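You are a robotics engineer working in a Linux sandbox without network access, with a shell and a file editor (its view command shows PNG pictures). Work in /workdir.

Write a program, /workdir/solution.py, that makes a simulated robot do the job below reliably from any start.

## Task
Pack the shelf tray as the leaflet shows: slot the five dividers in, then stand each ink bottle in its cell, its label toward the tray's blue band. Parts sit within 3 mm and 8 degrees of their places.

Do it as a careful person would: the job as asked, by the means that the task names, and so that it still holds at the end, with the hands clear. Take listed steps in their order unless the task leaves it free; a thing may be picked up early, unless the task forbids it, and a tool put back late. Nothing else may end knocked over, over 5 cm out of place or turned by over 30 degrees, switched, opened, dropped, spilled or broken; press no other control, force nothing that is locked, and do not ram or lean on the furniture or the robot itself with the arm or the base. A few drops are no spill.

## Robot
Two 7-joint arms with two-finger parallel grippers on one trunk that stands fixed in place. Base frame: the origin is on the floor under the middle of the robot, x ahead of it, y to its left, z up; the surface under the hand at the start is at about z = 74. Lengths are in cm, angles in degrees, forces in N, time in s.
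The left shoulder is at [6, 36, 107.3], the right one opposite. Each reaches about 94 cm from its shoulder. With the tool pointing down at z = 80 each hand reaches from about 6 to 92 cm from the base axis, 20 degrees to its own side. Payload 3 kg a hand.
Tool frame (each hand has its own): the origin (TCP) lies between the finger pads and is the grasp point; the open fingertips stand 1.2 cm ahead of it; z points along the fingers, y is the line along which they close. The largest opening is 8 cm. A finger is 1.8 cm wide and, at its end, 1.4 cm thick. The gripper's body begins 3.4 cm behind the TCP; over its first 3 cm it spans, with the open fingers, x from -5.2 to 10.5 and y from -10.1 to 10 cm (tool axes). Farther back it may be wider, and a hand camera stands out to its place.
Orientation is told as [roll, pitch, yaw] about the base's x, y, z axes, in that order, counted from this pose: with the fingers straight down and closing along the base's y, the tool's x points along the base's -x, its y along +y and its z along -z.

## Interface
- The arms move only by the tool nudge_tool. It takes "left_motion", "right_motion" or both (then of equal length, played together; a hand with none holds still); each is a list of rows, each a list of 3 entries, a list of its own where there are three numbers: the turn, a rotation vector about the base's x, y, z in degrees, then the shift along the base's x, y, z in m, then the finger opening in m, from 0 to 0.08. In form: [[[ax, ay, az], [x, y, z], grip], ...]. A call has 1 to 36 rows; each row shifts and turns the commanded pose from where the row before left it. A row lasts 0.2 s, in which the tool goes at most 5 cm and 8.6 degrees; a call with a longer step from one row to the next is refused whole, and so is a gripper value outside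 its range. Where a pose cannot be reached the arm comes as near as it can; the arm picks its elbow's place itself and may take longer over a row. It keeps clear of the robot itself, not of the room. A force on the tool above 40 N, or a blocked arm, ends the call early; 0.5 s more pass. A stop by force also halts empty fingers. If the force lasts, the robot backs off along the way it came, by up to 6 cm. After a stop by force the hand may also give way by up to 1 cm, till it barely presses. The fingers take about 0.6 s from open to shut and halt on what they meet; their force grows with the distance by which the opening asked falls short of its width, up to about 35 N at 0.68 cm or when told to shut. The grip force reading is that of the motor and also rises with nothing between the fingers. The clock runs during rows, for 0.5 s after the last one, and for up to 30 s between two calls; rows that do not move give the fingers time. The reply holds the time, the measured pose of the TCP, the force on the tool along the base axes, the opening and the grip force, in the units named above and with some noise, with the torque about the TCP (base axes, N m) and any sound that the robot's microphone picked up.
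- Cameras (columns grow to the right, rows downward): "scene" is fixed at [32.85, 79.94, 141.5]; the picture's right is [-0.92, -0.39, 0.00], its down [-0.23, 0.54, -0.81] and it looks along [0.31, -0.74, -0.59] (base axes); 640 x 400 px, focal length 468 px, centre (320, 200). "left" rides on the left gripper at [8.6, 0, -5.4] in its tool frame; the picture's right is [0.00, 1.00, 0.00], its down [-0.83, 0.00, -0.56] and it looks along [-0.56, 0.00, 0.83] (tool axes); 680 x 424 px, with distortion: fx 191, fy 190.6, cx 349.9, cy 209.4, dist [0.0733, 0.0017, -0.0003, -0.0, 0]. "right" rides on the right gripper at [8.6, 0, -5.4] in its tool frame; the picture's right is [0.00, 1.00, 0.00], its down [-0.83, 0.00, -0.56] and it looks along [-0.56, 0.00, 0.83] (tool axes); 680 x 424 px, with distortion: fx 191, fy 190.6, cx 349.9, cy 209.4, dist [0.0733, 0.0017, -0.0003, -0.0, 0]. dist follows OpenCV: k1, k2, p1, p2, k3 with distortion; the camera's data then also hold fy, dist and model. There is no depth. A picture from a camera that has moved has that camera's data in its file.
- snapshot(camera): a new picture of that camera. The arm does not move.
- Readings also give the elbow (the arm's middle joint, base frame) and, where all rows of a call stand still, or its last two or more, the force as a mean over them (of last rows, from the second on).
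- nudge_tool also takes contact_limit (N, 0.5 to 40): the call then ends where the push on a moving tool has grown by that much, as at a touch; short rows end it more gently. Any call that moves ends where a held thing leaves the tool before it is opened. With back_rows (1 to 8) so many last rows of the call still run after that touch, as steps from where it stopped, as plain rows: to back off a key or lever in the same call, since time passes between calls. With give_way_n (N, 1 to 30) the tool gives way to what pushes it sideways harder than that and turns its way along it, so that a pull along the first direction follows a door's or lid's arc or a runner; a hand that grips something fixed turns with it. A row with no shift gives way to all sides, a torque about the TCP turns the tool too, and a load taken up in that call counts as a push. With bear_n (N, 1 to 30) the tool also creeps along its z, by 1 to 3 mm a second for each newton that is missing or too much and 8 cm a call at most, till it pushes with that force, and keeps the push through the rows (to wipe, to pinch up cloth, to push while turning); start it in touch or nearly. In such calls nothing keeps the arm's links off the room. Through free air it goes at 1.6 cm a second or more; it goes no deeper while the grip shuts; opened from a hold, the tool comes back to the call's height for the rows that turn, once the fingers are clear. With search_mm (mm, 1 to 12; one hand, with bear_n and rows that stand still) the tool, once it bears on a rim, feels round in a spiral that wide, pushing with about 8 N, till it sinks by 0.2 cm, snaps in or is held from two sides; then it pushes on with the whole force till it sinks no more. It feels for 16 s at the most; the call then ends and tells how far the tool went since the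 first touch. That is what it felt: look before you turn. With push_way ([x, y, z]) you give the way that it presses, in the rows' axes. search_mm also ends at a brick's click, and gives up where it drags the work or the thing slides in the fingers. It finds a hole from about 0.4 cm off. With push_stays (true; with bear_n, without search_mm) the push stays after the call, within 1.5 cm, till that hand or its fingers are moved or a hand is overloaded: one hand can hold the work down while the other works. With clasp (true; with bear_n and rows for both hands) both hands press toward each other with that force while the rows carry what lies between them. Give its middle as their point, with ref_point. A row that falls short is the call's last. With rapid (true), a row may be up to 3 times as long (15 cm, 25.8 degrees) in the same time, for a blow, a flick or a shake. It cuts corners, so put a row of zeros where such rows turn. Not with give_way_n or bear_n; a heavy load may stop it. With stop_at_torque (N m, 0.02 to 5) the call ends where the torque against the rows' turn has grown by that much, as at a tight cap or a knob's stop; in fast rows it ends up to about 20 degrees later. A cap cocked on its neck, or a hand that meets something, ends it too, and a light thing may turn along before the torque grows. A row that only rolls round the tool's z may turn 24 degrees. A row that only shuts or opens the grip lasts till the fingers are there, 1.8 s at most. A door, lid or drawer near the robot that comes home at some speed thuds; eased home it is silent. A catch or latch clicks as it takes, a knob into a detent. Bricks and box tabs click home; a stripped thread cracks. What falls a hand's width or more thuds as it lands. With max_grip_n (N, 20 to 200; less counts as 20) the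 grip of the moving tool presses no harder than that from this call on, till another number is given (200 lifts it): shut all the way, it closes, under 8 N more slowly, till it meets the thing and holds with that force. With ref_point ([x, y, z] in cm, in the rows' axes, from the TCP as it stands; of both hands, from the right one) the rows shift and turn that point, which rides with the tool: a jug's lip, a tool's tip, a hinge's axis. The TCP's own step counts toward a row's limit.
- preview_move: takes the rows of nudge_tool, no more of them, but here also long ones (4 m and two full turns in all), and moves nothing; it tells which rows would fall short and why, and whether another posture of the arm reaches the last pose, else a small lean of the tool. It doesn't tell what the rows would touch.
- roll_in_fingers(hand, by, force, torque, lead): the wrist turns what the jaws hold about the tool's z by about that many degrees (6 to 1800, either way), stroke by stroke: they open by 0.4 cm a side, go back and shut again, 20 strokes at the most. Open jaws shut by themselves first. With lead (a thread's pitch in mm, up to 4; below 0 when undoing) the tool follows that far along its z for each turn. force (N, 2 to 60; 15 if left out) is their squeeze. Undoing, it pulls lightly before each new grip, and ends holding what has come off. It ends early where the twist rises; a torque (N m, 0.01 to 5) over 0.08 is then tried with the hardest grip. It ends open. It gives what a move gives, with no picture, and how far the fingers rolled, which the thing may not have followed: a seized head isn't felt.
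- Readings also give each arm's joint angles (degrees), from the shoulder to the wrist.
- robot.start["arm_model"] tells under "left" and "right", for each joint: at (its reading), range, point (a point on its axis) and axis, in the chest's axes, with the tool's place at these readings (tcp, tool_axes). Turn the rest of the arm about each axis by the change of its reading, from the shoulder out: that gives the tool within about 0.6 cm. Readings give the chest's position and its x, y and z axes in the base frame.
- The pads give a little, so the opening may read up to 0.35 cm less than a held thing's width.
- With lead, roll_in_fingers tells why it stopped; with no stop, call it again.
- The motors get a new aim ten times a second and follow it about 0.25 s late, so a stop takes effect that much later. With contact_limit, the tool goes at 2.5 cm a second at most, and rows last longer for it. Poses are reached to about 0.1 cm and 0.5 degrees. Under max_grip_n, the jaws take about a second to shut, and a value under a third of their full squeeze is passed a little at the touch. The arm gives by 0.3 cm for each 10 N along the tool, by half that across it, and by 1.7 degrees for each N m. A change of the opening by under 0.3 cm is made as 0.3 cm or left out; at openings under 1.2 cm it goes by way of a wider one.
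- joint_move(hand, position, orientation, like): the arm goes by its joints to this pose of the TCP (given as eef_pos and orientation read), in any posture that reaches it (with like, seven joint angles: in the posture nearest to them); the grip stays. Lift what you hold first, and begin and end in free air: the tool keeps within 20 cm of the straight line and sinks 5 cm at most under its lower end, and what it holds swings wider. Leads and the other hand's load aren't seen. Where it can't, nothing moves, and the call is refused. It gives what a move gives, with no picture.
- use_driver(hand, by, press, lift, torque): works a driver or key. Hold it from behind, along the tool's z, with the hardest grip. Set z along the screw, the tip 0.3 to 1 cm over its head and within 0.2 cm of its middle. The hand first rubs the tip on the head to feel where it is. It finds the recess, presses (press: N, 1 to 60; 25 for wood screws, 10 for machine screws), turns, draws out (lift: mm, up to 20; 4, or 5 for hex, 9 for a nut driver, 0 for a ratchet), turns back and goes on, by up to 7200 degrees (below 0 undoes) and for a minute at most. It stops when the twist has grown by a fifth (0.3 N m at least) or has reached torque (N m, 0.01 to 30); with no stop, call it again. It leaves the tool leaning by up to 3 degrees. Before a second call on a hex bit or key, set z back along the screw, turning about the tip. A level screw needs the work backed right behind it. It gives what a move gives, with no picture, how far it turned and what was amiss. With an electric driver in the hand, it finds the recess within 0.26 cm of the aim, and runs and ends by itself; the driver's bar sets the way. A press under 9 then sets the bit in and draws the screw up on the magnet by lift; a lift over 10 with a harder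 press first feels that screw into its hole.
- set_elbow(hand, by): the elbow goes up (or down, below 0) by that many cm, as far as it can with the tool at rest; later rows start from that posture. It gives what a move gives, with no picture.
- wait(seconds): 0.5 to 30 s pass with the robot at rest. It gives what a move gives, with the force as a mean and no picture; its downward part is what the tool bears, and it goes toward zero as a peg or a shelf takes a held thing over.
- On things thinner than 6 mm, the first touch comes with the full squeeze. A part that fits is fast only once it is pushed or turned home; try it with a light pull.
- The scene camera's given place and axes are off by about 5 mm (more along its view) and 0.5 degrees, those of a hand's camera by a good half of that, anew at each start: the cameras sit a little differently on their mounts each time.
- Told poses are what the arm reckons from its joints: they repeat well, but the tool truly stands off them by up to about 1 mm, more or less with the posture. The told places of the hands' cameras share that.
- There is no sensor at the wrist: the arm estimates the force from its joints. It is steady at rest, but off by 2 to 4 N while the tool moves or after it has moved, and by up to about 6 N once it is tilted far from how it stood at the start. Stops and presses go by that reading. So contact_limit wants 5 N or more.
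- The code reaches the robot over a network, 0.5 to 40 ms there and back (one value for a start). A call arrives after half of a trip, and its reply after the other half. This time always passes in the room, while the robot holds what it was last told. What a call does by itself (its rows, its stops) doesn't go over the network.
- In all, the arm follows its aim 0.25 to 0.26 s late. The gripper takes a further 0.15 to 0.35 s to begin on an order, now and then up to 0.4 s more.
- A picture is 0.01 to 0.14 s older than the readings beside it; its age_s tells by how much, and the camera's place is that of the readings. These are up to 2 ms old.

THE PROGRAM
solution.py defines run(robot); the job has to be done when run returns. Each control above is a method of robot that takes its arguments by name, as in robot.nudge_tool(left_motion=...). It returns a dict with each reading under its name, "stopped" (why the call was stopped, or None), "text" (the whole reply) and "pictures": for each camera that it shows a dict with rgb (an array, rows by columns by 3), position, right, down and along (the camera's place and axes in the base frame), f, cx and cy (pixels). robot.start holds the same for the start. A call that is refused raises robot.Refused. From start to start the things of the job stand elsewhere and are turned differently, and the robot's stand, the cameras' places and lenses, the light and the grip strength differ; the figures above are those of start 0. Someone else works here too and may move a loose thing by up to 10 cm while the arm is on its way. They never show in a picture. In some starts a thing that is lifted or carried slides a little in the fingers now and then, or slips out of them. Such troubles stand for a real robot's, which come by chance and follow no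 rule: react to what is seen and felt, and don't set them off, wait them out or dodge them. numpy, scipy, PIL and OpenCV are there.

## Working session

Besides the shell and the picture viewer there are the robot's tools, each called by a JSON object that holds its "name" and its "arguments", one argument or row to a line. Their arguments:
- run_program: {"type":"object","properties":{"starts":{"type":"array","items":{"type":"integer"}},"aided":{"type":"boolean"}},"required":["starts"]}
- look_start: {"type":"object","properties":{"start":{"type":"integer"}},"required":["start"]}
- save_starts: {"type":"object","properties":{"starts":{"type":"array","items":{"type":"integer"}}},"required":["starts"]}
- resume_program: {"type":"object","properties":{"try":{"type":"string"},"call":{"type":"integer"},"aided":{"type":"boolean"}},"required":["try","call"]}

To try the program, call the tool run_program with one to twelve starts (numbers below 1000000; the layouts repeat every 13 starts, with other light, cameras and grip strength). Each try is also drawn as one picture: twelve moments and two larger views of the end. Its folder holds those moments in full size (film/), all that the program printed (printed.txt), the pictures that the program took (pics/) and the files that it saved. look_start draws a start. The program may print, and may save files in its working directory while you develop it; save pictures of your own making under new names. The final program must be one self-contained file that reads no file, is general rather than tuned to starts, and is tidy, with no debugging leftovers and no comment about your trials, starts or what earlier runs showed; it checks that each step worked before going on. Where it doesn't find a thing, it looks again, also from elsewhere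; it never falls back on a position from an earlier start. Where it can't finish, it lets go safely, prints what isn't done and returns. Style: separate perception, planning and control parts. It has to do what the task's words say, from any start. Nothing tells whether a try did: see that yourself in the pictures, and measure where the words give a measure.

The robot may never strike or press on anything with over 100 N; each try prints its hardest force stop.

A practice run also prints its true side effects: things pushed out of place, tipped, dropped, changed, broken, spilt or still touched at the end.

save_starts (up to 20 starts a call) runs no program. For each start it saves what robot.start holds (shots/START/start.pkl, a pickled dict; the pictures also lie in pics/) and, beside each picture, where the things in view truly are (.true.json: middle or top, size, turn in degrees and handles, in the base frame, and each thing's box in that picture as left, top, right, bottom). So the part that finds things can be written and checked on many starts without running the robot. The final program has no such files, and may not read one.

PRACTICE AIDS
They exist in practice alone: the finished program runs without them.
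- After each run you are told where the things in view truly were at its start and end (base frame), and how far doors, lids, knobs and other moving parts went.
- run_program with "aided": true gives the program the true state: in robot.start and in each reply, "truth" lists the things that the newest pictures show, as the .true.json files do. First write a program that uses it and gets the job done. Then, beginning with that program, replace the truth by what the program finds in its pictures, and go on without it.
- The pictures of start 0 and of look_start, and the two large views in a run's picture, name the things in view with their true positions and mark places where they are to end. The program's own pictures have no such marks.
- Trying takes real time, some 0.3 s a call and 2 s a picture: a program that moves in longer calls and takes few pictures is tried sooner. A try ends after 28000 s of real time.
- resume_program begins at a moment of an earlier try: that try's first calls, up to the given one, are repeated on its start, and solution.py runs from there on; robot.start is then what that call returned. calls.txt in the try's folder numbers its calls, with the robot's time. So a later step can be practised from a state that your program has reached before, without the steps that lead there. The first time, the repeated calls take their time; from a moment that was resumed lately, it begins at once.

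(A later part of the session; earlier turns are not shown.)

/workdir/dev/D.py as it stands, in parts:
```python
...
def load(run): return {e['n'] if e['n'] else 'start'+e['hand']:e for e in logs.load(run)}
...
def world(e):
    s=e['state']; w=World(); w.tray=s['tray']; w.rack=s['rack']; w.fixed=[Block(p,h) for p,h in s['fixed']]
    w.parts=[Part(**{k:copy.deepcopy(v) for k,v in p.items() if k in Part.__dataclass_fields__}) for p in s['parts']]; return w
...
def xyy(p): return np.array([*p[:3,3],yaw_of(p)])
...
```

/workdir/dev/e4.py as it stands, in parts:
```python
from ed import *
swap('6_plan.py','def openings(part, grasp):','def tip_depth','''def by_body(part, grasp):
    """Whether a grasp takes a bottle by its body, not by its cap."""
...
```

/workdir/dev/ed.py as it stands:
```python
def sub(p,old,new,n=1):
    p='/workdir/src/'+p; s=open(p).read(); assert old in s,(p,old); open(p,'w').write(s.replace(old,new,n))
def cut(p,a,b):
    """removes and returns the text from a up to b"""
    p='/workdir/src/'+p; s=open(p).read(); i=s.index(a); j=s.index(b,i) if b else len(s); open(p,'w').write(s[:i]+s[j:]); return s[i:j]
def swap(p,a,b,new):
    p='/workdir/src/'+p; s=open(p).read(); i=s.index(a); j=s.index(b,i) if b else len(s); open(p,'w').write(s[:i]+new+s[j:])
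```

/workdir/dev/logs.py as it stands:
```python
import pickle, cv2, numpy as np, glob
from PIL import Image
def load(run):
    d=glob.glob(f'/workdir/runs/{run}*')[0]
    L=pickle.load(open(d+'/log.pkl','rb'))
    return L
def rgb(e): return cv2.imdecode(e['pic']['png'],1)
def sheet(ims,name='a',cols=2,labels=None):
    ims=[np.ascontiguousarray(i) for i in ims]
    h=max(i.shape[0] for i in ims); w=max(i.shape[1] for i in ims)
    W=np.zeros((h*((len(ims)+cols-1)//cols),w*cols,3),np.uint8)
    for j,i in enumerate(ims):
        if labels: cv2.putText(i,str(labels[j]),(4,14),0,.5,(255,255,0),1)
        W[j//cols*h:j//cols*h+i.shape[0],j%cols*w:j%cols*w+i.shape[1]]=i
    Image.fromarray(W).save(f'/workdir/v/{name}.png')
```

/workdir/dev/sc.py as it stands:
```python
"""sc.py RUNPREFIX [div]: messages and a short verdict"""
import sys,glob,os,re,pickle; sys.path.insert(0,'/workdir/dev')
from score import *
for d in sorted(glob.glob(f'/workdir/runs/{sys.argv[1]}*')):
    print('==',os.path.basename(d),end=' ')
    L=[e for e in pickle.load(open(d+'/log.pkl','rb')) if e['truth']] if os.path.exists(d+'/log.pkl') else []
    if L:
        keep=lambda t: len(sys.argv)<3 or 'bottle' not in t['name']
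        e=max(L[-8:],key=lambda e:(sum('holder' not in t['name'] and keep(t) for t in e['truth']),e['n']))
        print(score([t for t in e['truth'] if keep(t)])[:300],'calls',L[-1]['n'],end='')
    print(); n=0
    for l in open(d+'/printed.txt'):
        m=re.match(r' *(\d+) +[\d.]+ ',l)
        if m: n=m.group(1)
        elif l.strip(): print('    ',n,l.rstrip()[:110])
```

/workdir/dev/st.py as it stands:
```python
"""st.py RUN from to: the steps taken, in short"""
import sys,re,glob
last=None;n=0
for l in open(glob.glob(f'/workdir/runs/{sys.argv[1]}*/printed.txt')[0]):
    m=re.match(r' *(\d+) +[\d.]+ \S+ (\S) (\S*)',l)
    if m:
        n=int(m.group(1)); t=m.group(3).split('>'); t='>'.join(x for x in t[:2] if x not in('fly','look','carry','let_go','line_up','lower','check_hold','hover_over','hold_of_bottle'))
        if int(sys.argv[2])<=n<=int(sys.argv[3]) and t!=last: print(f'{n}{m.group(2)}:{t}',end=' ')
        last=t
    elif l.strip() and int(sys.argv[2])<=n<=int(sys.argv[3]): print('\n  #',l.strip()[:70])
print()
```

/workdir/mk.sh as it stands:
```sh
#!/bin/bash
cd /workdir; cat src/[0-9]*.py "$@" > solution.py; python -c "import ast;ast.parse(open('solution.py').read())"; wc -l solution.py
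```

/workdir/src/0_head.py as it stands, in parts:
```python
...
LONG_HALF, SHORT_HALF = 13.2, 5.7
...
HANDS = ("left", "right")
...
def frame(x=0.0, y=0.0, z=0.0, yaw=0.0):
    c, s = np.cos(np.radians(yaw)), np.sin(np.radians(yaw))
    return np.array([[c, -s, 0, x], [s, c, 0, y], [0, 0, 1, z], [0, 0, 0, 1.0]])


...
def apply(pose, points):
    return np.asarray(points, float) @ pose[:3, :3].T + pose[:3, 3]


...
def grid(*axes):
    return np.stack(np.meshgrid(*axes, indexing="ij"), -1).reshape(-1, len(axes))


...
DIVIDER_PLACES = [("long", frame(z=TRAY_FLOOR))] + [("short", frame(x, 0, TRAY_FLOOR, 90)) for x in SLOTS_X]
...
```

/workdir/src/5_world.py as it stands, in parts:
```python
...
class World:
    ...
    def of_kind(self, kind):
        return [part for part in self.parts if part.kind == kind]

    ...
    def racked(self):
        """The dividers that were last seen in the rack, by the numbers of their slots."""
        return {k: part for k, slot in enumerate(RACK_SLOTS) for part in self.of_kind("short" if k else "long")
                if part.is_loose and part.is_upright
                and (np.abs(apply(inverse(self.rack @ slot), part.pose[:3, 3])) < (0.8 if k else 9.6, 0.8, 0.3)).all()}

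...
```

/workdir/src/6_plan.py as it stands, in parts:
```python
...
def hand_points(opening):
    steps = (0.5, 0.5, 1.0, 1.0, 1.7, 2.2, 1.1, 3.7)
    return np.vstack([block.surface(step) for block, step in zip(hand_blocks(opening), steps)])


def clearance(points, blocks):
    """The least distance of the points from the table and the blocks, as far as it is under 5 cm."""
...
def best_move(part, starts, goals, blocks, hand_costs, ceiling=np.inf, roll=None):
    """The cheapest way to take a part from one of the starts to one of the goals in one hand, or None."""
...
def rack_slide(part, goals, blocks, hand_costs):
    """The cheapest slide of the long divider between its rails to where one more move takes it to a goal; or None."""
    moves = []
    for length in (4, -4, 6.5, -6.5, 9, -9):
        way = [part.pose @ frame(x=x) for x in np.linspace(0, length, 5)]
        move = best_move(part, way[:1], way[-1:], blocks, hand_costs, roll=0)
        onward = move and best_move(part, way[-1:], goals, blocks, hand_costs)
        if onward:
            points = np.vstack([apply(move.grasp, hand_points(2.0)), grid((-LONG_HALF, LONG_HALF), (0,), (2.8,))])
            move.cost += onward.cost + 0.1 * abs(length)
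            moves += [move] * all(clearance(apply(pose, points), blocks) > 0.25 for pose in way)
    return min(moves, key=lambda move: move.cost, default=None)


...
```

```bash
cd /workdir && cat > dev/r1.py <<'EOF'
from D import *
import sys
for run in sys.argv[1:]:
    L=load(run)
    n=min(k for k,e in L.items() if isinstance(k,int) and k>0 and 'take' in e['tag'])
    w=world(L[n-1]); print(run,n,'tray',xyy(w.tray),'rack',xyy(w.rack))
    part=w.of_kind('long')[0]; print(' part',xyy(part.pose), part is w.racked().get(0), 'hand', L[n-1]['state']['hand'])
    place=DIVIDER_PLACES[0][1]; goals=[w.tray@place,w.tray@place@frame(yaw=180)]
    blocks=w.blocks(part); hc={h:0.6*(h!=L[n-1]['state']['hand']) for h in HANDS}
    print(' direct',best_move(part,[part.pose],goals,blocks,hc))
    for length in (2,3,4,5,6.5,8,9,-2,-3,-4,-5,-6.5,-8,-9):
        way = [part.pose @ frame(x=x) for x in np.linspace(0, length, 5)]
        move = best_move(part, way[:1], way[-1:], blocks, hc, roll=0)
        onward = best_move(part, way[-1:], goals, blocks, hc)
        s=''
        if move:
            points = np.vstack([apply(move.grasp, hand_points(2.0)), grid((-LONG_HALF, LONG_HALF), (0,), (2.8,))])
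            s=np.array([clearance(apply(pose, points), blocks) for pose in way])
        print('  ',length,move and (move.hand,move.grasp[:3,3],round(move.cost,2)),onward and (onward.hand,onward.grasp[:3,3],round(onward.cost,2)),s)
EOF
cd dev && python r1.py 023_start140 023_start153 023_start166 022_start127
```

```text
023_start140 38 tray [54.06  7.8  74.   69.51] rack [ 82.43  35.87  74.   -97.57]
 part [ 82.43  35.87  74.8  -97.57] True hand left
 direct None
   2 ('left', array([11.3,  0. ,  3.6]), np.float64(4.38)) None [0.19 0.25 0.32 0.38 0.44]
   3 ('left', array([11.3,  0. ,  3.6]), np.float64(4.21)) ('left', array([5. , 0. , 3.6]), np.float64(3.82)) [0.19 0.28 0.38 0.47 0.56]
   4 ('left', array([11.3,  0. ,  3.6]), np.float64(4.03)) ('left', array([5. , 0. , 3.6]), np.float64(3.65)) [0.19 0.32 0.44 0.56 0.69]
   5 ('left', array([11.3,  0. ,  3.6]), np.float64(3.86)) ('left', array([5. , 0. , 3.6]), np.float64(2.95)) [0.19 0.35 0.5  0.66 0.81]
   6.5 ('left', array([11.3,  0. ,  3.6]), np.float64(3.61)) ('left', array([5. , 0. , 3.6]), np.float64(2.68)) [0.19 0.39 0.59 0.8  1.  ]
   8 ('left', array([11.3,  0. ,  3.6]), np.float64(3.64)) ('left', array([5. , 0. , 3.6]), np.float64(1.97)) [0.19 0.44 0.69 0.93 1.02]
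   9 ('left', array([11.3,  0. ,  3.6]), np.float64(3.66)) ('left', array([5. , 0. , 3.6]), np.float64(1.79)) [0.19 0.47 0.75 1.02 1.02]
   -2 ('left', array([11.3,  0. ,  3.6]), np.float64(5.18)) None [0.45 0.39 0.33 0.26 0.2 ]
   -3 ('left', array([11.3,  0. ,  3.6]), np.float64(5.63)) None [0.67 0.58 0.48 0.36 0.3 ]
   -4 ('left', array([11.3,  0. ,  3.6]), np.float64(5.8)) ('left', array([-5. ,  0. ,  3.6]), np.float64(4.11)) [0.67 0.55 0.39 0.3  0.18]
   -5 None ('left', array([-5. ,  0. ,  3.6]), np.float64(2.79)) 
   -6.5 None ('left', array([-5. ,  0. ,  3.6]), np.float64(2.2)) 
   -8 None ('left', array([-5. ,  0. ,  3.6]), np.float64(2.82)) 
   -9 None ('left', array([-5. ,  0. ,  3.6]), np.float64(1.94)) 
023_start153 38 tray [54.06  7.75 74.   69.54] rack [ 82.49  35.83  74.   -97.51]
 part [ 82.49  35.83  74.8  -97.51] True hand left
 direct None
   2 ('left', array([11.3,  0. ,  3.6]), np.float64(4.61)) None [0.13 0.19 0.25 0.31 0.37]
   3 ('left', array([11.3,  0. ,  3.6]), np.float64(4.44)) None [0.13 0.22 0.31 0.4  0.49]
   4 ('left', array([11.3,  0. ,  3.6]), np.float64(4.27)) ('left', array([5. , 0. , 3.6]), np.float64(3.77)) [0.13 0.25 0.37 0.49 0.62]
   5 ('left', array([11.3,  0. ,  3.6]), np.float64(4.1)) ('left', array([5. , 0. , 3.6]), np.float64(3.61)) [0.13 0.28 0.43 0.59 0.74]
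   6.5 ('left', array([11.3,  0. ,  3.6]), np.float64(3.85)) ('left', array([5. , 0. , 3.6]), np.float64(2.8)) [0.13 0.33 0.53 0.72 0.92]
   8 ('left', array([11.3,  0. ,  3.6]), np.float64(3.77)) ('left', array([5. , 0. , 3.6]), np.float64(2.09)) [0.13 0.37 0.62 0.86 1.02]
   9 ('left', array([11.3,  0. ,  3.6]), np.float64(3.79)) ('left', array([5. , 0. , 3.6]), np.float64(1.91)) [0.13 0.4  0.68 0.95 1.02]
   -2 ('left', array([11.3,  0. ,  3.6]), np.float64(5.41)) None [0.38 0.32 0.26 0.2  0.14]
   -3 ('left', array([11.3,  0. ,  3.6]), np.float64(5.88)) None [0.6  0.5  0.41 0.32 0.23]
   -4 ('left', array([11.3,  0. ,  3.6]), np.float64(6.05)) ('left', array([-5. ,  0. ,  3.6]), np.float64(4.15)) [0.6  0.47 0.35 0.23 0.1 ]
   -5 None ('left', array([-5. ,  0. ,  3.6]), np.float64(2.8)) 
   -6.5 None ('left', array([-5. ,  0. ,  3.6]), np.float64(2.24)) 
   -8 None ('left', array([-5. ,  0. ,  3.6]), np.float64(2.91)) 
   -9 None ('left', array([-5. ,  0. ,  3.6]), np.float64(1.95)) 
023_start166 38 tray [54.    7.82 74.   69.47] rack [ 82.39  35.92  74.   -97.7 ]
 part [ 82.39  35.92  74.8  -97.7 ] True hand left
 direct None
   2 ('left', array([11.3,  0. ,  3.6]), np.float64(4.18)) None [0.25 0.31 0.37 0.44 0.5 ]
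   3 ('left', array([11.3,  0. ,  3.6]), np.float64(4.0)) ('left', array([5. , 0. , 3.6]), np.float64(3.72)) [0.25 0.34 0.44 0.53 0.62]
   4 ('left', array([11.3,  0. ,  3.6]), np.float64(3.82)) ('left', array([5. , 0. , 3.6]), np.float64(3.55)) [0.25 0.37 0.5  0.62 0.75]
   5 ('left', array([11.3,  0. ,  3.6]), np.float64(3.65)) ('left', array([5. , 0. , 3.6]), np.float64(2.85)) [0.25 0.4  0.56 0.72 0.88]
   6.5 ('left', array([11.3,  0. ,  3.6]), np.float64(3.49)) ('left', array([5. , 0. , 3.6]), np.float64(2.14)) [0.25 0.45 0.66 0.86 1.02]
   8 ('left', array([11.3,  0. ,  3.6]), np.float64(3.52)) ('left', array([5. , 0. , 3.6]), np.float64(1.87)) [0.25 0.5  0.75 1.   1.02]
   9 ('left', array([11.3,  0. ,  3.6]), np.float64(3.55)) ('left', array([5. , 0. , 3.6]), np.float64(1.69)) [0.25 0.53 0.81 1.02 1.02]
   -2 ('left', array([11.3,  0. ,  3.6]), np.float64(4.99)) None [0.51 0.44 0.38 0.32 0.25]
   -3 ('left', array([11.3,  0. ,  3.6]), np.float64(5.18)) None [0.51 0.41 0.32 0.22 0.13]
   -4 ('left', array([11.3,  0. ,  3.6]), np.float64(5.59)) None [0.73 0.61 0.39 0.36 0.23]
   -5 ('left', array([11.3,  0. ,  3.6]), np.float64(5.77)) ('left', array([-5. ,  0. ,  3.6]), np.float64(3.03)) [0.73 0.58 0.36 0.26 0.1 ]
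   -6.5 None ('left', array([-5. ,  0. ,  3.6]), np.float64(2.34)) 
   -8 None ('left', array([-5. ,  0. ,  3.6]), np.float64(3.12)) 
   -9 None ('left', array([-5. ,  0. ,  3.6]), np.float64(1.98)) 
022_start127 38 tray [54.03  7.73 74.   69.74] rack [ 82.45  35.85  74.   -97.39]
 part [ 82.45  35.85  74.8  -97.39] True hand left
 direct None
   2 ('left', array([11.3,  0. ,  3.6]), np.float64(5.38)) None [0.16 0.23 0.29 0.35 0.41]
   3 ('left', array([11.3,  0. ,  3.6]), np.float64(5.22)) None [0.16 0.26 0.35 0.44 0.53]
   4 ('left', array([11.3,  0. ,  3.6]), np.float64(5.06)) None [0.16 0.29 0.41 0.53 0.65]
   5 ('left', array([11.3,  0. ,  3.6]), np.float64(4.9)) None [0.16 0.32 0.47 0.62 0.77]
   6.5 ('left', array([11.3,  0. ,  3.6]), np.float64(4.67)) ('left', array([5. , 0. , 3.6]), np.float64(3.71)) [0.16 0.36 0.56 0.75 0.95]
   8 ('left', array([11.3,  0. ,  3.6]), np.float64(4.64)) ('left', array([5. , 0. , 3.6]), np.float64(2.88)) [0.16 0.41 0.65 0.89 1.02]
   9 ('left', array([11.3,  0. ,  3.6]), np.float64(4.68)) ('left', array([5. , 0. , 3.6]), np.float64(2.71)) [0.16 0.44 0.71 0.98 1.02]
   -2 ('left', array([11.3,  0. ,  3.6]), np.float64(6.41)) None [0.36 0.3  0.24 0.18 0.12]
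   -3 ('left', array([-11.3,   0. ,   3.6]), np.float64(6.52)) None [0.41 1.11 1.85 1.69 1.18]
   -4 ('left', array([-11.3,   0. ,   3.6]), np.float64(6.56)) ('left', array([-5. ,  0. ,  3.6]), np.float64(4.09)) [0.41 1.36 1.9  1.18 1.02]
   -5 None ('left', array([-5. ,  0. ,  3.6]), np.float64(2.79)) 
   -6.5 None ('left', array([-5. ,  0. ,  3.6]), np.float64(2.17)) 
   -8 None ('left', array([-5. ,  0. ,  3.6]), np.float64(3.13)) 
   -9 None ('left', array([-5. ,  0. ,  3.6]), np.float64(1.94)) 
```

{"name": "look_start", "arguments": {
  "start": 140
}}

```text
clock: 0.0
left_eef_pos: [48.59, 17.65, 107.05]
left_orientation: [0.0, 0.0, 0.0]
left_wrist_force: [0.0, 0.0, 0.0]
left_torque: [0.0, 0.0, 0.0]
left_opening: 8.0
left_finger_force: 0.1
left_joint angles: [15.4, -14.3, 7.5, 134.4, 2.1, 59.8, 21.6]
left_elbow: [5.8, 34.91, 139.88]
right_eef_pos: [47.55, -23.18, 101.85]
right_orientation: [0.0, 0.0, 0.0]
right_wrist_force: [0.0, 0.0, 0.0]
right_torque: [0.0, 0.0, 0.0]
right_opening: 8.0
right_finger_force: 0.1
right_joint angles: [9.5, -15.6, 7.6, 143.9, 2.6, 51.6, 15.2]
right_elbow: [5.2, -34.99, 139.89]
chest position: [0.0, 0.01, 107.29]
chest axes: [[1.0, -0.0002, 0.0], [0.0002, 1.0, 0.0], [0.0, 0.0, 1.0]]
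pictures: runs/024_start140/pics/000_scene.png, runs/024_start140/pics/000_right.png, runs/024_start140/pics/000_left.png
```

View /workdir/runs/024_start140/pics/000_scene.png

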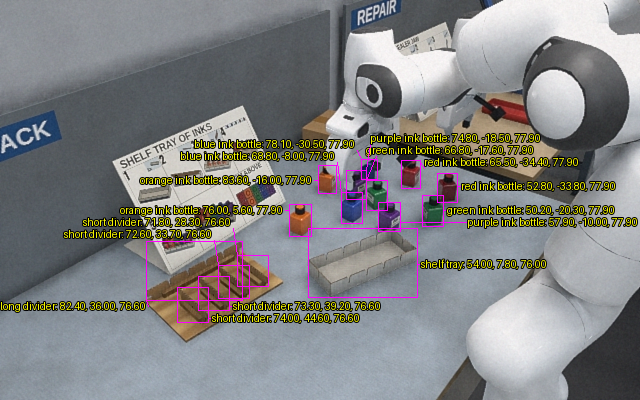

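```bash
cd /workdir && cat src/4_table.py; sed -n 30,60p runs/023_start140/printed.txt | cut -c1-200
```

```text
# ======================================================================================
# Perception: where things are on the table
# ======================================================================================

MAP_STEP = 0.25
MAP_X, MAP_Y = np.arange(24, 110, MAP_STEP), np.arange(-62, 66, MAP_STEP)

# Rack frame: origin on the table under the long divider's slot, x along that slot.
RACK_THICKNESS, RAIL_HEIGHT = 0.8, 2.6
RACK_MIDDLE, RACK_HALF = (0.0, -7.0), (13.5, 8.5)
RACK_SLOTS = [frame(z=RACK_THICKNESS)] + [frame(x, -9.5, RACK_THICKNESS, 90) for x in (-7.5, -2.0, 3.5, 9.0)]

# Leaflet frame: origin in the middle of its front foot, y toward its back.
LEAFLET_HALF, LEAFLET_LEAN, LEAFLET_LENGTH = 21.2, 20.0, 30.0


def in_work_area(points):
    return (points[..., 0] > 28) & (points[..., 0] < 100) & (np.abs(points[..., 1]) < 56)


def brownness(rgb):
    hue, saturation = hue_of(rgb)
    return ramp(np.abs(hue - 33), 12, 7) * ramp(saturation, 0.3, 0.42)


def paperness(rgb):
    return ramp((rgb[..., 0] - rgb[..., 2]) / (rgb[..., 0] + 0.05), 0.04, 0.09) * ramp(hue_of(rgb)[1], 0.35, 0.28)


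def thin_lines(rgb):
    """Thin dark brown lines on a pale ground, as the tray's rim looks from afar."""
    blue = np.log(cv2.GaussianBlur(rgb[..., 2], (0, 0), 0.6) + 0.05)
    groove = cv2.morphologyEx(blue, cv2.MORPH_BLACKHAT, np.ones((5, 5)))
    warm = ramp((rgb[..., 0] - rgb[..., 2]) / (rgb[..., 0] + 0.05), 0.05, 0.2)
    return ramp(groove, 0.02, 0.2) * warm * ramp(cv2.blur(brownness(rgb), (11, 11)), 0.8, 0.5)


def table_map(views, height, feature):
    """A feature of the pictures, laid on a level plane over the table and averaged over the views."""
    plane = grid(MAP_X, MAP_Y, [TABLE_Z + height]).reshape(len(MAP_X), len(MAP_Y), 3)
    total, weights = 0.0, 0.02
    for view in views:
        distance = np.linalg.norm(plane - view.eye, axis=-1)
        steep = (view.eye[2] - TABLE_Z - height) / distance
        seen = np.repeat(np.repeat(view.sees(plane[::4, ::4]), 4, 0), 4, 1)[:len(MAP_X), :len(MAP_Y)]
        weight = seen * steep * (steep > 0.35) * np.minimum(1, 25 / distance) ** 2
        total, weights = total + weight * feature(view.colours(plane)), weights + weight
    return (total / weights).astype(np.float32)


def map_distance(block):
    return block.distance(grid(MAP_X, MAP_Y, [TABLE_Z])).reshape(len(MAP_X), len(MAP_Y))


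def best_places(image, plus, minus, yaws, count):
    """Poses at which a map is high on one set of points and low on another, the best first, with scores."""
    size = int(np.linalg.norm(np.vstack([plus, minus]), axis=1).max() / MAP_STEP) + 2
    best, best_yaw = np.full(image.shape, -1.0), np.zeros(image.shape)
    for yaw in yaws:
        kernel = np.zeros((2 * size + 1, 2 * size + 1), np.float32)
        for points, sign in ((plus, 1), (minus, -1)):
            cells = np.rint(points @ frame(yaw=yaw)[:2, :2].T / MAP_STEP).astype(int) + size
            np.add.at(kernel, tuple(cells.T), sign / len(points))
        score = cv2.filter2D(image, -1, cv2.GaussianBlur(kernel, (0, 0), 0.8), borderType=cv2.BORDER_CONSTANT)
        best_yaw[score > best] = yaw
        best = np.maximum(best, score)
    peaks = sorted(np.argwhere(best == ndimage.maximum_filter(best, 13)).tolist(), key=lambda p: -best[tuple(p)])
    return [(frame(MAP_X[i], MAP_Y[j], TABLE_Z, best_yaw[i, j]), best[i, j]) for i, j in peaks[:count]]


def rectangle(half_x, half_y):
    """Points round a rectangle, as many on a short side as on a long one."""
    steps = np.linspace(-1, 1, 80)
    return np.vstack([grid(steps * half_x, (-half_y, half_y)), grid((-half_x, half_x), steps * half_y)])


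def tray_guesses(views):
    half = TRAY_HALF - CARD / 2
    flanks = np.vstack([rectangle(*half + 0.9), rectangle(*half + 1.2), rectangle(*half - 0.9)])
    lines = np.sqrt(table_map(views, TRAY_HEIGHT, thin_lines))
    return [pose for pose, _ in best_places(lines, rectangle(*half), flanks, np.arange(0, 180, 2), 4)]


def band_evidence(view, tray, blocks=()):
    """Above 0 where the picture shows the blue band on the tray's -y wall or none on the other."""
    evidence = 0.0
    for sign, pose in ((1, tray), (-1, tray @ frame(yaw=180))):
        ends = (-11, -10, -9, -8.2, 8.2, 9, 10, 11)
        points = apply(pose, grid(ends, (-TRAY_HALF[1],), np.arange(0.2, 2.7, 0.3))).reshape(len(ends), -1, 3)
        rays = view.eye - points[:, 3]
        slant = rays @ -pose[:3, 1] / np.linalg.norm(rays, axis=1)
        rgb = view.colours(points)
        blue = ramp(((rgb[..., 2] - rgb[..., 0]) / (rgb[..., 2] + 0.05)).max(1), 0.14, 0.28)
        evidence += sign * (view.sees(points, blocks).all(1) * ramp(slant, 0.15, 0.4) * (blue - 0.35)).mean()
    return evidence


def rack_guesses(brown):
    """Poses of the middle of the rack's board, but for a half turn."""
    half = np.array(RACK_HALF)
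    board = np.vstack([rectangle(*half - inset) for inset in (0.5, 1.0, 2.0, 5.0)])
    around = np.vstack([rectangle(*half + outset) for outset in (0.5, 1.0, 2.0)])
    return [pose for pose, _ in best_places(brown, board, around, np.arange(0, 180, 2), 3)]


def fit_rack(views, middle):
    """Fits the full rack by the dividers in its slots."""
    strips = np.vstack([moved_strips(frame(*FLUTES_ASIDE) @ slot, top_strips(k == 0)) for k, slot in enumerate(RACK_SLOTS)])
    fits = [fit_strips(views, middle @ frame(yaw=yaw) @ inverse(frame(*RACK_MIDDLE)), strips, (), (1.4, 0.6, 0.3))
            for yaw in (0, 180)]
    return max(fits, key=lambda fit: fit.share)


def board_outline(view, rack):
    """Where the rack's board ends in a picture: points, their tangents and outward ways."""
    eye, rows = apply(inverse(rack @ frame(*RACK_MIDDLE)), view.eye), []
    for out in (frame(yaw=yaw)[:3, 0] for yaw in range(0, 360, 90)):
        tangent = np.cross([0, 0, 1], out)
        reach, length = np.abs(out[:2]) @ RACK_HALF, np.abs(tangent[:2]) @ RACK_HALF
        middle = reach * out + [*RACK_MIDDLE, RACK_THICKNESS * (eye @ out < reach)]
        rows += [(middle + along * tangent, tangent, out) for along in span(1 - length, length - 1, 2)]
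    return np.array(rows).transpose(1, 0, 2)


def fit_board(views, rack, blocks):
    """Fits the rack near a pose by the outline of its board."""
    return fit_outline(views, "brown", board_outline, lambda x: shifted(rack, x), (2, 2, 8), blocks, (2.0, 1.0, 0.4, 0.2))


def fit_tray(views, guesses, blocks=()):
    """The guess at the tray, refined, with which the most of its rim agrees."""
    fits = [fit_strips(views, pose, rim_strips(), blocks, searches, (3, 3, 5))
            for pose in guesses for searches in ((1.2, 0.6), (4.0, 1.2, 0.6))]
    return max(fits, key=lambda fit: fit.share * fit.count)


def leaflet_blocks(views, tray):
    across = np.linspace(-1, 1, 60) * (LEAFLET_HALF - 0.5)
    beside = grid((-LEAFLET_HALF - 1, LEAFLET_HALF + 1), np.linspace(0, 2, 10))
    paper = table_map(views, 0, paperness) * (map_distance(Block(tray, (*TRAY_HALF, 1))) > 4)
    pose, score = best_places(paper, grid(across, (0.4, 0.8, 1.5, 3)),
                              np.vstack([grid(across, (-0.4, -0.8, -1.5)), beside]), np.arange(-130, -49, 2), 1)[0]
    slab = pose @ rigid([0, 0, 0], turn([-LEAFLET_LEAN, 0, 0])) @ frame(0, 4, LEAFLET_LENGTH / 2)
    return [Block(slab, (LEAFLET_HALF + 1, 4, LEAFLET_LENGTH / 2))] if score > 0.3 else []


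def carton_blocks(brown, rack):
    """Large brown things other than the rack."""
    places = grid(MAP_X, MAP_Y, [TABLE_Z])
    away = map_distance(Block(rack @ frame(*RACK_MIDDLE), (*RACK_HALF, 1))) > 10
    labels, count = ndimage.label(ndimage.binary_opening((cv2.blur(brown, (17, 17)) > 0.5) & away, np.ones((17, 17))))
    blocks = []
    for k in range(1, count + 1):
        middle, size, angle = cv2.minAreaRect(places[labels.ravel() == k, :2].astype(np.float32))
        blocks.append(Block(frame(*middle, TABLE_Z + 6, angle), (size[0] / 2 + 1, size[1] / 2 + 1, 6)))
    return blocks
  30   52.8 snap l survey>find_tray>calibrate_at>tray_views
  31   59.1 nudge l survey>find_rack>fly n10 p[73.47, 34.82, 89.18] o[0.1, 0.1, 40.1] F[-2.8, 0.1, -1.0] g8.0 j[10, 34, -11] 
  32   59.1 snap l survey>find_rack>look
  33   65.0 nudge l survey>find_rack>fly n25 p[76.25, 37.11, 86.7] o[-0.2, -0.1, -140.1] F[-3.2, -1.7, -0.4] g8.0 j[-19, 43, 22] 
  34   65.0 snap l survey>find_rack>look
  35   73.6 nudge l survey>find_band>fly n12 p[65.34, 3.69, 87.59] o[0.0, -20.0, 159.9] F[-1.2, 0.7, -1.7] g8.0 j[4, 54, 36] 
  36   74.9 set_e l survey>find_band>fly n0 p[65.32, 3.66, 87.61] o[0.1, -19.9, 159.9] F[-2.0, -1.1, -1.7] g8.0 j[17, 49, 16] 
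  37   74.9 snap l survey>find_band>look
  38   80.6 nudge l take>hover_over>fly n19 p[83.9, 47.05, 86.35] o[0.1, -0.3, -97.8] F[-2.4, -0.1, -2.9] g3.01 j[-5, 61, -6] 
  39   80.6 snap l take>hover_over>look
  40   82.1 nudge l take n4 p[83.88, 47.05, 80.81] o[0.1, -0.2, -97.8] F[-3.5, -2.5, -0.2] g3.01 j[-5, 66, -6] 
  41   84.0 nudge l take n7 p[83.9, 47.02, 78.47] o[-0.2, 0.1, -97.2] F[-3.3, 0.7, -0.2] g3.01 j[-5, 69, -6] 
  42   85.2 nudge l take n1 p[83.89, 47.05, 78.36] o[-0.2, 0.1, -97.7] F[-1.6, 1.2, -0.3] g0.25 j[-5, 69, -6] 
  43   85.2 snap l take
  44   90.5 nudge l stand>carry n23 p[43.98, 41.33, 79.38] o[0.1, 0.1, -90.0] F[-1.6, 0.2, -0.6] g0.25 j[3, 12, -8] 
  45   90.5 snap l stand>check_hold>look
  46   91.8 nudge l stand>line_up n3 p[43.99, 41.34, 79.38] o[0.2, 0.1, -90.0] F[-1.6, 0.2, -0.6] g0.25 j[3, 12, -8] 
  47   94.8 nudge l stand n19 p[43.97, 41.32, 77.55] o[0.2, 0.1, -90.0] F[-2.3, -2.0, 0.4] g0.25 j[2, 16, -7] stopped in row 12 (left hand): the force on the tool changed by as muc
  48   95.5 nudge l stand n1 p[43.97, 41.32, 77.55] o[0.2, 0.1, -90.0] F[-2.4, -2.0, 0.6] g0.25 j[2, 16, -7] 
  49   96.4 nudge l stand>let_go n1 p[43.95, 41.3, 77.45] o[0.2, 0.1, -90.0] F[-1.8, -0.6, 0.4] g2.05 j[2, 17, -7] 
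  50   98.0 nudge l stand>let_go n5 p[43.99, 41.34, 85.47] o[0.2, 0.1, -89.9] F[-1.3, -1.1, -1.3] g2.05 j[9, 0, -17] 
  51  100.0 nudge l locate>search_round>fly n7 p[43.32, 33.72, 89.3] o[0.0, 0.1, -79.9] F[-2.4, -0.1, -1.8] g2.05 j[12, -10, -9] 
  52  100.0 snap l locate>search_round>look
  53  105.3 nudge l locate>search_round>fly n22 p[43.33, 26.28, 89.3] o[-0.1, -0.1, 80.1] F[-2.2, 0.3, -2.0] g2.05 j[5, -8, 10] 
  54  105.3 snap l locate>search_round>look
  55  113.4 nudge l locate>search_round>fly n36 p[47.93, 30.15, 89.3] o[-0.2, 0.1, -179.9] F[-2.0, -0.3, -0.8] g2.05 j[5, -2, 3] 
  56  113.4 snap l locate>search_round>look
  57  115.9 nudge l locate>search_round>fly n8 p[47.03, 32.56, 89.26] o[-0.2, 0.1, -140.0] F[-2.7, -1.9, 0.6] g2.05 j[2, -3, 3] 
  58  115.9 snap l locate>search_round>look
  59  134.3 nudge l take>hover_over>fly n12 p[44.03, 31.1, 85.59] o[0.0, 0.1, -89.9] F[-1.9, 0.0, -0.5] g3.04 j[1, -1, 7] 
  60  134.3 snap l take>hover_over>look
```

```bash
cd /workdir && python - <<'EOF'
import sys; sys.path.insert(0,'dev')
from ed import *
sub('6_plan.py','''            moves += [move] * all(clearance(apply(pose, points), blocks) > 0.25 for pose in way)''','''            if all(clearance(apply(pose, points), blocks) > 0.1 for pose in way):
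                moves.append(move)''')
EOF
./mk.sh dev/tail.py
```

```text
2793 solution.py
```

{"name": "run_program", "arguments": {
  "starts": [179,192,205]
}}

```text
start 179: the program ran to its end; ended at 464 s after 264 calls; force stops 0; side effects: none; picture: runs/025_start179/film.png
truly, at the start (base frame, cm): shelf tray middle [54.0, 7.8, 76.0], turned 70.0 degrees; long divider middle [82.4, 36.0, 76.6], turned -97.0 degrees; short divider middle [74.0, 44.6, 76.6], turned -7.0 degrees; short divider middle [73.3, 39.2, 76.6], turned -7.0 degrees; short divider middle [72.6, 33.7, 76.6], turned -7.0 degrees; short divider middle [71.8, 28.3, 76.6], turned -7.0 degrees; red ink bottle middle [52.8, -33.8, 77.9], turned -42.0 degrees; red ink bottle middle [65.5, -34.4, 77.9], turned -82.0 degrees; orange ink bottle middle [76.0, 5.6, 77.9], turned 93.0 degrees; orange ink bottle middle [83.6, -16.0, 77.9], turned -75.0 degrees; green ink bottle middle [50.2, -20.3, 77.9], turned 139.0 degrees; green ink bottle middle [66.8, -17.6, 77.9], turned 156.0 degrees; blue ink bottle middle [68.8, -8.0, 77.9], turned 88.0 degrees; blue ink bottle middle [78.1, -30.5, 77.9], turned 115.0 degrees; purple ink bottle middle [57.9, -10.0, 77.9], turned -96.0 degrees; purple ink bottle middle [74.8, -18.5, 77.9], turned -95.0 degrees
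truly, at the end (base frame, cm): shelf tray middle [54.5, 8.3, 76.0], turned 70.0 degrees; long divider middle [54.5, 8.3, 76.2], turned -110.0 degrees; short divider middle [51.9, 1.3, 76.2], turned -20.0 degrees; short divider middle [53.6, 5.9, 76.2], turned -20.0 degrees; short divider middle [55.3, 10.6, 76.2], turned -20.0 degrees; short divider middle [57.1, 15.3, 76.2], turned -20.0 degrees; red ink bottle middle [48.7, -0.2, 78.3], turned 70.0 degrees; red ink bottle middle [53.5, -1.8, 78.3], turned 69.0 degrees; orange ink bottle middle [50.4, 4.5, 78.3], turned 70.0 degrees; orange ink bottle middle [55.1, 2.8, 78.3], turned 70.0 degrees; green ink bottle middle [52.2, 9.2, 78.3], turned 69.0 degrees; green ink bottle middle [56.9, 7.4, 78.3], turned 70.0 degrees; blue ink bottle middle [53.8, 13.9, 78.3], turned 69.0 degrees; blue ink bottle middle [58.6, 12.1, 78.3], turned 70.0 degrees; purple ink bottle middle [60.4, 16.8, 78.3], turned 71.0 degrees; purple ink bottle middle [55.6, 18.6, 78.3], turned 70.0 degrees

start 192: the program ran to its end; ended at 722 s after 369 calls; force stops 1, the hardest at 40 N; side effects: none; picture: runs/025_start192/film.png
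truly, at the start (base frame, cm): shelf tray middle [54.0, 7.8, 76.0], turned 70.0 degrees; long divider middle [82.4, 36.0, 76.6], turned -97.0 degrees; short divider middle [74.0, 44.6, 76.6], turned -7.0 degrees; short divider middle [73.3, 39.2, 76.6], turned -7.0 degrees; short divider middle [72.6, 33.7, 76.6], turned -7.0 degrees; short divider middle [71.8, 28.3, 76.6], turned -7.0 degrees; red ink bottle middle [52.8, -33.8, 77.9], turned -42.0 degrees; red ink bottle middle [65.5, -34.4, 77.9], turned -82.0 degrees; orange ink bottle middle [76.0, 5.6, 77.9], turned 93.0 degrees; orange ink bottle middle [83.6, -16.0, 77.9], turned -75.0 degrees; green ink bottle middle [50.2, -20.3, 77.9], turned 139.0 degrees; green ink bottle middle [66.8, -17.6, 77.9], turned 156.0 degrees; blue ink bottle middle [68.8, -8.0, 77.9], turned 88.0 degrees; blue ink bottle middle [78.1, -30.5, 77.9], turned 115.0 degrees; purple ink bottle middle [57.9, -10.0, 77.9], turned -96.0 degrees; purple ink bottle middle [74.8, -18.5, 77.9], turned -95.0 degrees
truly, at the end (base frame, cm): shelf tray middle [53.9, 7.5, 76.0], turned 70.0 degrees; long divider middle [53.8, 7.6, 76.2], turned -109.0 degrees; short divider middle [51.4, 0.5, 76.2], turned -19.0 degrees; short divider middle [53.0, 5.2, 76.2], turned -20.0 degrees; short divider middle [56.3, 14.6, 76.2], turned 160.0 degrees; short divider middle [54.7, 9.9, 76.2], turned -20.0 degrees; red ink bottle middle [48.2, -1.0, 78.3], turned 70.0 degrees; red ink bottle middle [53.0, -2.6, 78.3], turned 70.0 degrees; orange ink bottle middle [49.8, 3.8, 78.3], turned 69.0 degrees; orange ink bottle middle [54.5, 2.0, 78.3], turned 70.0 degrees; green ink bottle middle [51.6, 8.5, 78.3], turned 69.0 degrees; green ink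 bottle middle [56.2, 6.6, 78.3], turned 72.0 degrees; blue ink bottle middle [53.2, 13.0, 78.3], turned 70.0 degrees; blue ink bottle middle [58.0, 11.2, 78.3], turned 70.0 degrees; purple ink bottle middle [59.6, 16.0, 78.3], turned 71.0 degrees; purple ink bottle middle [54.9, 17.9, 78.3], turned 70.0 degrees

start 205: the program ran to its end; ended at 518 s after 285 calls; force stops 0; side effects: none; picture: runs/025_start205/film.png
truly, at the start (base frame, cm): shelf tray middle [54.0, 7.8, 76.0], turned 70.0 degrees; long divider middle [82.4, 36.0, 76.6], turned -97.0 degrees; short divider middle [74.0, 44.6, 76.6], turned -7.0 degrees; short divider middle [73.3, 39.2, 76.6], turned -7.0 degrees; short divider middle [72.6, 33.7, 76.6], turned -7.0 degrees; short divider middle [71.8, 28.3, 76.6], turned -7.0 degrees; red ink bottle middle [52.8, -33.8, 77.9], turned -42.0 degrees; red ink bottle middle [65.5, -34.4, 77.9], turned -82.0 degrees; orange ink bottle middle [76.0, 5.6, 77.9], turned 93.0 degrees; orange ink bottle middle [83.6, -16.0, 77.9], turned -75.0 degrees; green ink bottle middle [50.2, -20.3, 77.9], turned 139.0 degrees; green ink bottle middle [66.8, -17.6, 77.9], turned 156.0 degrees; blue ink bottle middle [68.8, -8.0, 77.9], turned 88.0 degrees; blue ink bottle middle [78.1, -30.5, 77.9], turned 115.0 degrees; purple ink bottle middle [57.9, -10.0, 77.9], turned -96.0 degrees; purple ink bottle middle [74.8, -18.5, 77.9], turned -95.0 degrees
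truly, at the end (base frame, cm): shelf tray middle [47.4, 13.1, 76.0], turned 68.0 degrees; long divider middle [47.5, 13.1, 76.2], turned -112.0 degrees; short divider middle [44.6, 6.2, 76.2], turned -22.0 degrees; short divider middle [46.5, 10.8, 76.2], turned -22.0 degrees; short divider middle [48.4, 15.4, 76.2], turned -22.0 degrees; short divider middle [50.3, 20.0, 76.2], turned -22.0 degrees; red ink bottle middle [41.3, 4.9, 78.3], turned 68.0 degrees; red ink bottle middle [46.1, 3.0, 78.3], turned 67.0 degrees; orange ink bottle middle [43.2, 9.4, 78.3], turned 64.0 degrees; orange ink bottle middle [47.9, 7.7, 78.3], turned 67.0 degrees; green ink bottle middle [45.2, 14.2, 78.3], turned 67.0 degrees; green ink bottle middle [49.8, 12.2, 78.3], turned 66.0 degrees; blue ink bottle middle [47.0, 18.7, 78.3], turned 67.0 degrees; blue ink bottle middle [51.7, 16.8, 78.3], turned 68.0 degrees; purple ink bottle middle [53.6, 21.5, 78.3], turned 68.0 degrees; purple ink bottle middle [49.0, 23.3, 78.3], turned 68.0 degrees
```

```bash
cd /workdir && python dev/sc.py 025; for s in 179 192 205; do python dev/st.py 025_start$s 36 75; done; grep -n "stopped" runs/025_start192/printed.txt | cut -c1-230
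```

```text
== 025_start179 
     204 Setback: the orange bottle is not where it was.
     264 The tray is packed.
     264 cpu 43
== 025_start192 
     96 Setback: the short divider slipped out of the fingers.
     129 Setback: the short divider slipped out of the fingers.
     288 Setback: the red bottle slipped out of the fingers.
     369 The tray is packed.
     369 cpu 99
== 025_start205 
     226 Setback: the green bottle slipped out of the fingers.
     285 The tray is packed.
     285 cpu 47
38l:take 44l:slide_in_rack 48l:take 54l:pack 61l:inspect 63l:take 69l:pack 
38l:take 44l:slide_in_rack 48l:take 54l:pack 61l:inspect 63l:take 70l:pack 
38r:take 45l:slide_in_rack 49l:take 55l:pack 62l:inspect 65l:take 71l:pack 
96:  96  171.2 nudge l pack>carry n19 p[70.12, 34.12, 81.94] o[-0.1, 0.1, -7.5] F[-0.5, -1.0, -2.0] g0.0 j[18, 38, -17] stopped in row 5 (left hand): the held thing left the tool; the comman
129: 129  224.6 nudge l pack>carry n16 p[63.75, 20.84, 82.9] o[0.3, -0.4, -17.0] F[-0.8, 0.1, -2.6] g0.0 j[24, 30, -9] stopped in row 12 (left hand): the held thing left the tool; the comma
145: 145  275.0 nudge l pick_up_divider>take n18 p[61.45, 23.38, 75.28] o[-0.1, 0.1, -16.2] F[-2.1, 0.5, 1.2] g4.6 j[18, 36, -4] stopped in row 16 (left hand): the force on the tool changed by as muc
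151: 151  284.9 nudge l pick_up_divider>stand n19 p[54.39, 31.5, 75.27] o[0.0, -0.1, -45.2] F[-0.9, 0.5, 0.0] g3.48 j[4, 28, 1] stopped in row 12 (left hand): the force on the tool passed its limit 
166: 166  332.5 nudge l pick_up_divider>take n18 p[53.3, 32.75, 75.29] o[0.2, 0.3, -45.5] F[-0.8, -0.3, -0.4] g4.58 j[5, 28, -1] stopped in row 16 (left hand): the force on the tool changed by as muc
182: 182  375.3 nudge r pick_up_divider>set_aside>stand n19 p[43.97, 18.78, 77.55] o[0.0, 30.5, 89.8] F[-1.7, -0.5, -0.1] g0.25 j[58, 62, 2] stopped in row 13 (right hand): the force on the tool changed by as mu
288: 288  583.3 nudge r pack>carry n36 p[63.78, -31.68, 83.22] o[0.0, -0.1, 8.3] F[-1.0, -0.8, -0.7] g0.0 j[24, 28, -20] stopped in row 5 (right hand): the held thing left the tool; the comma
```

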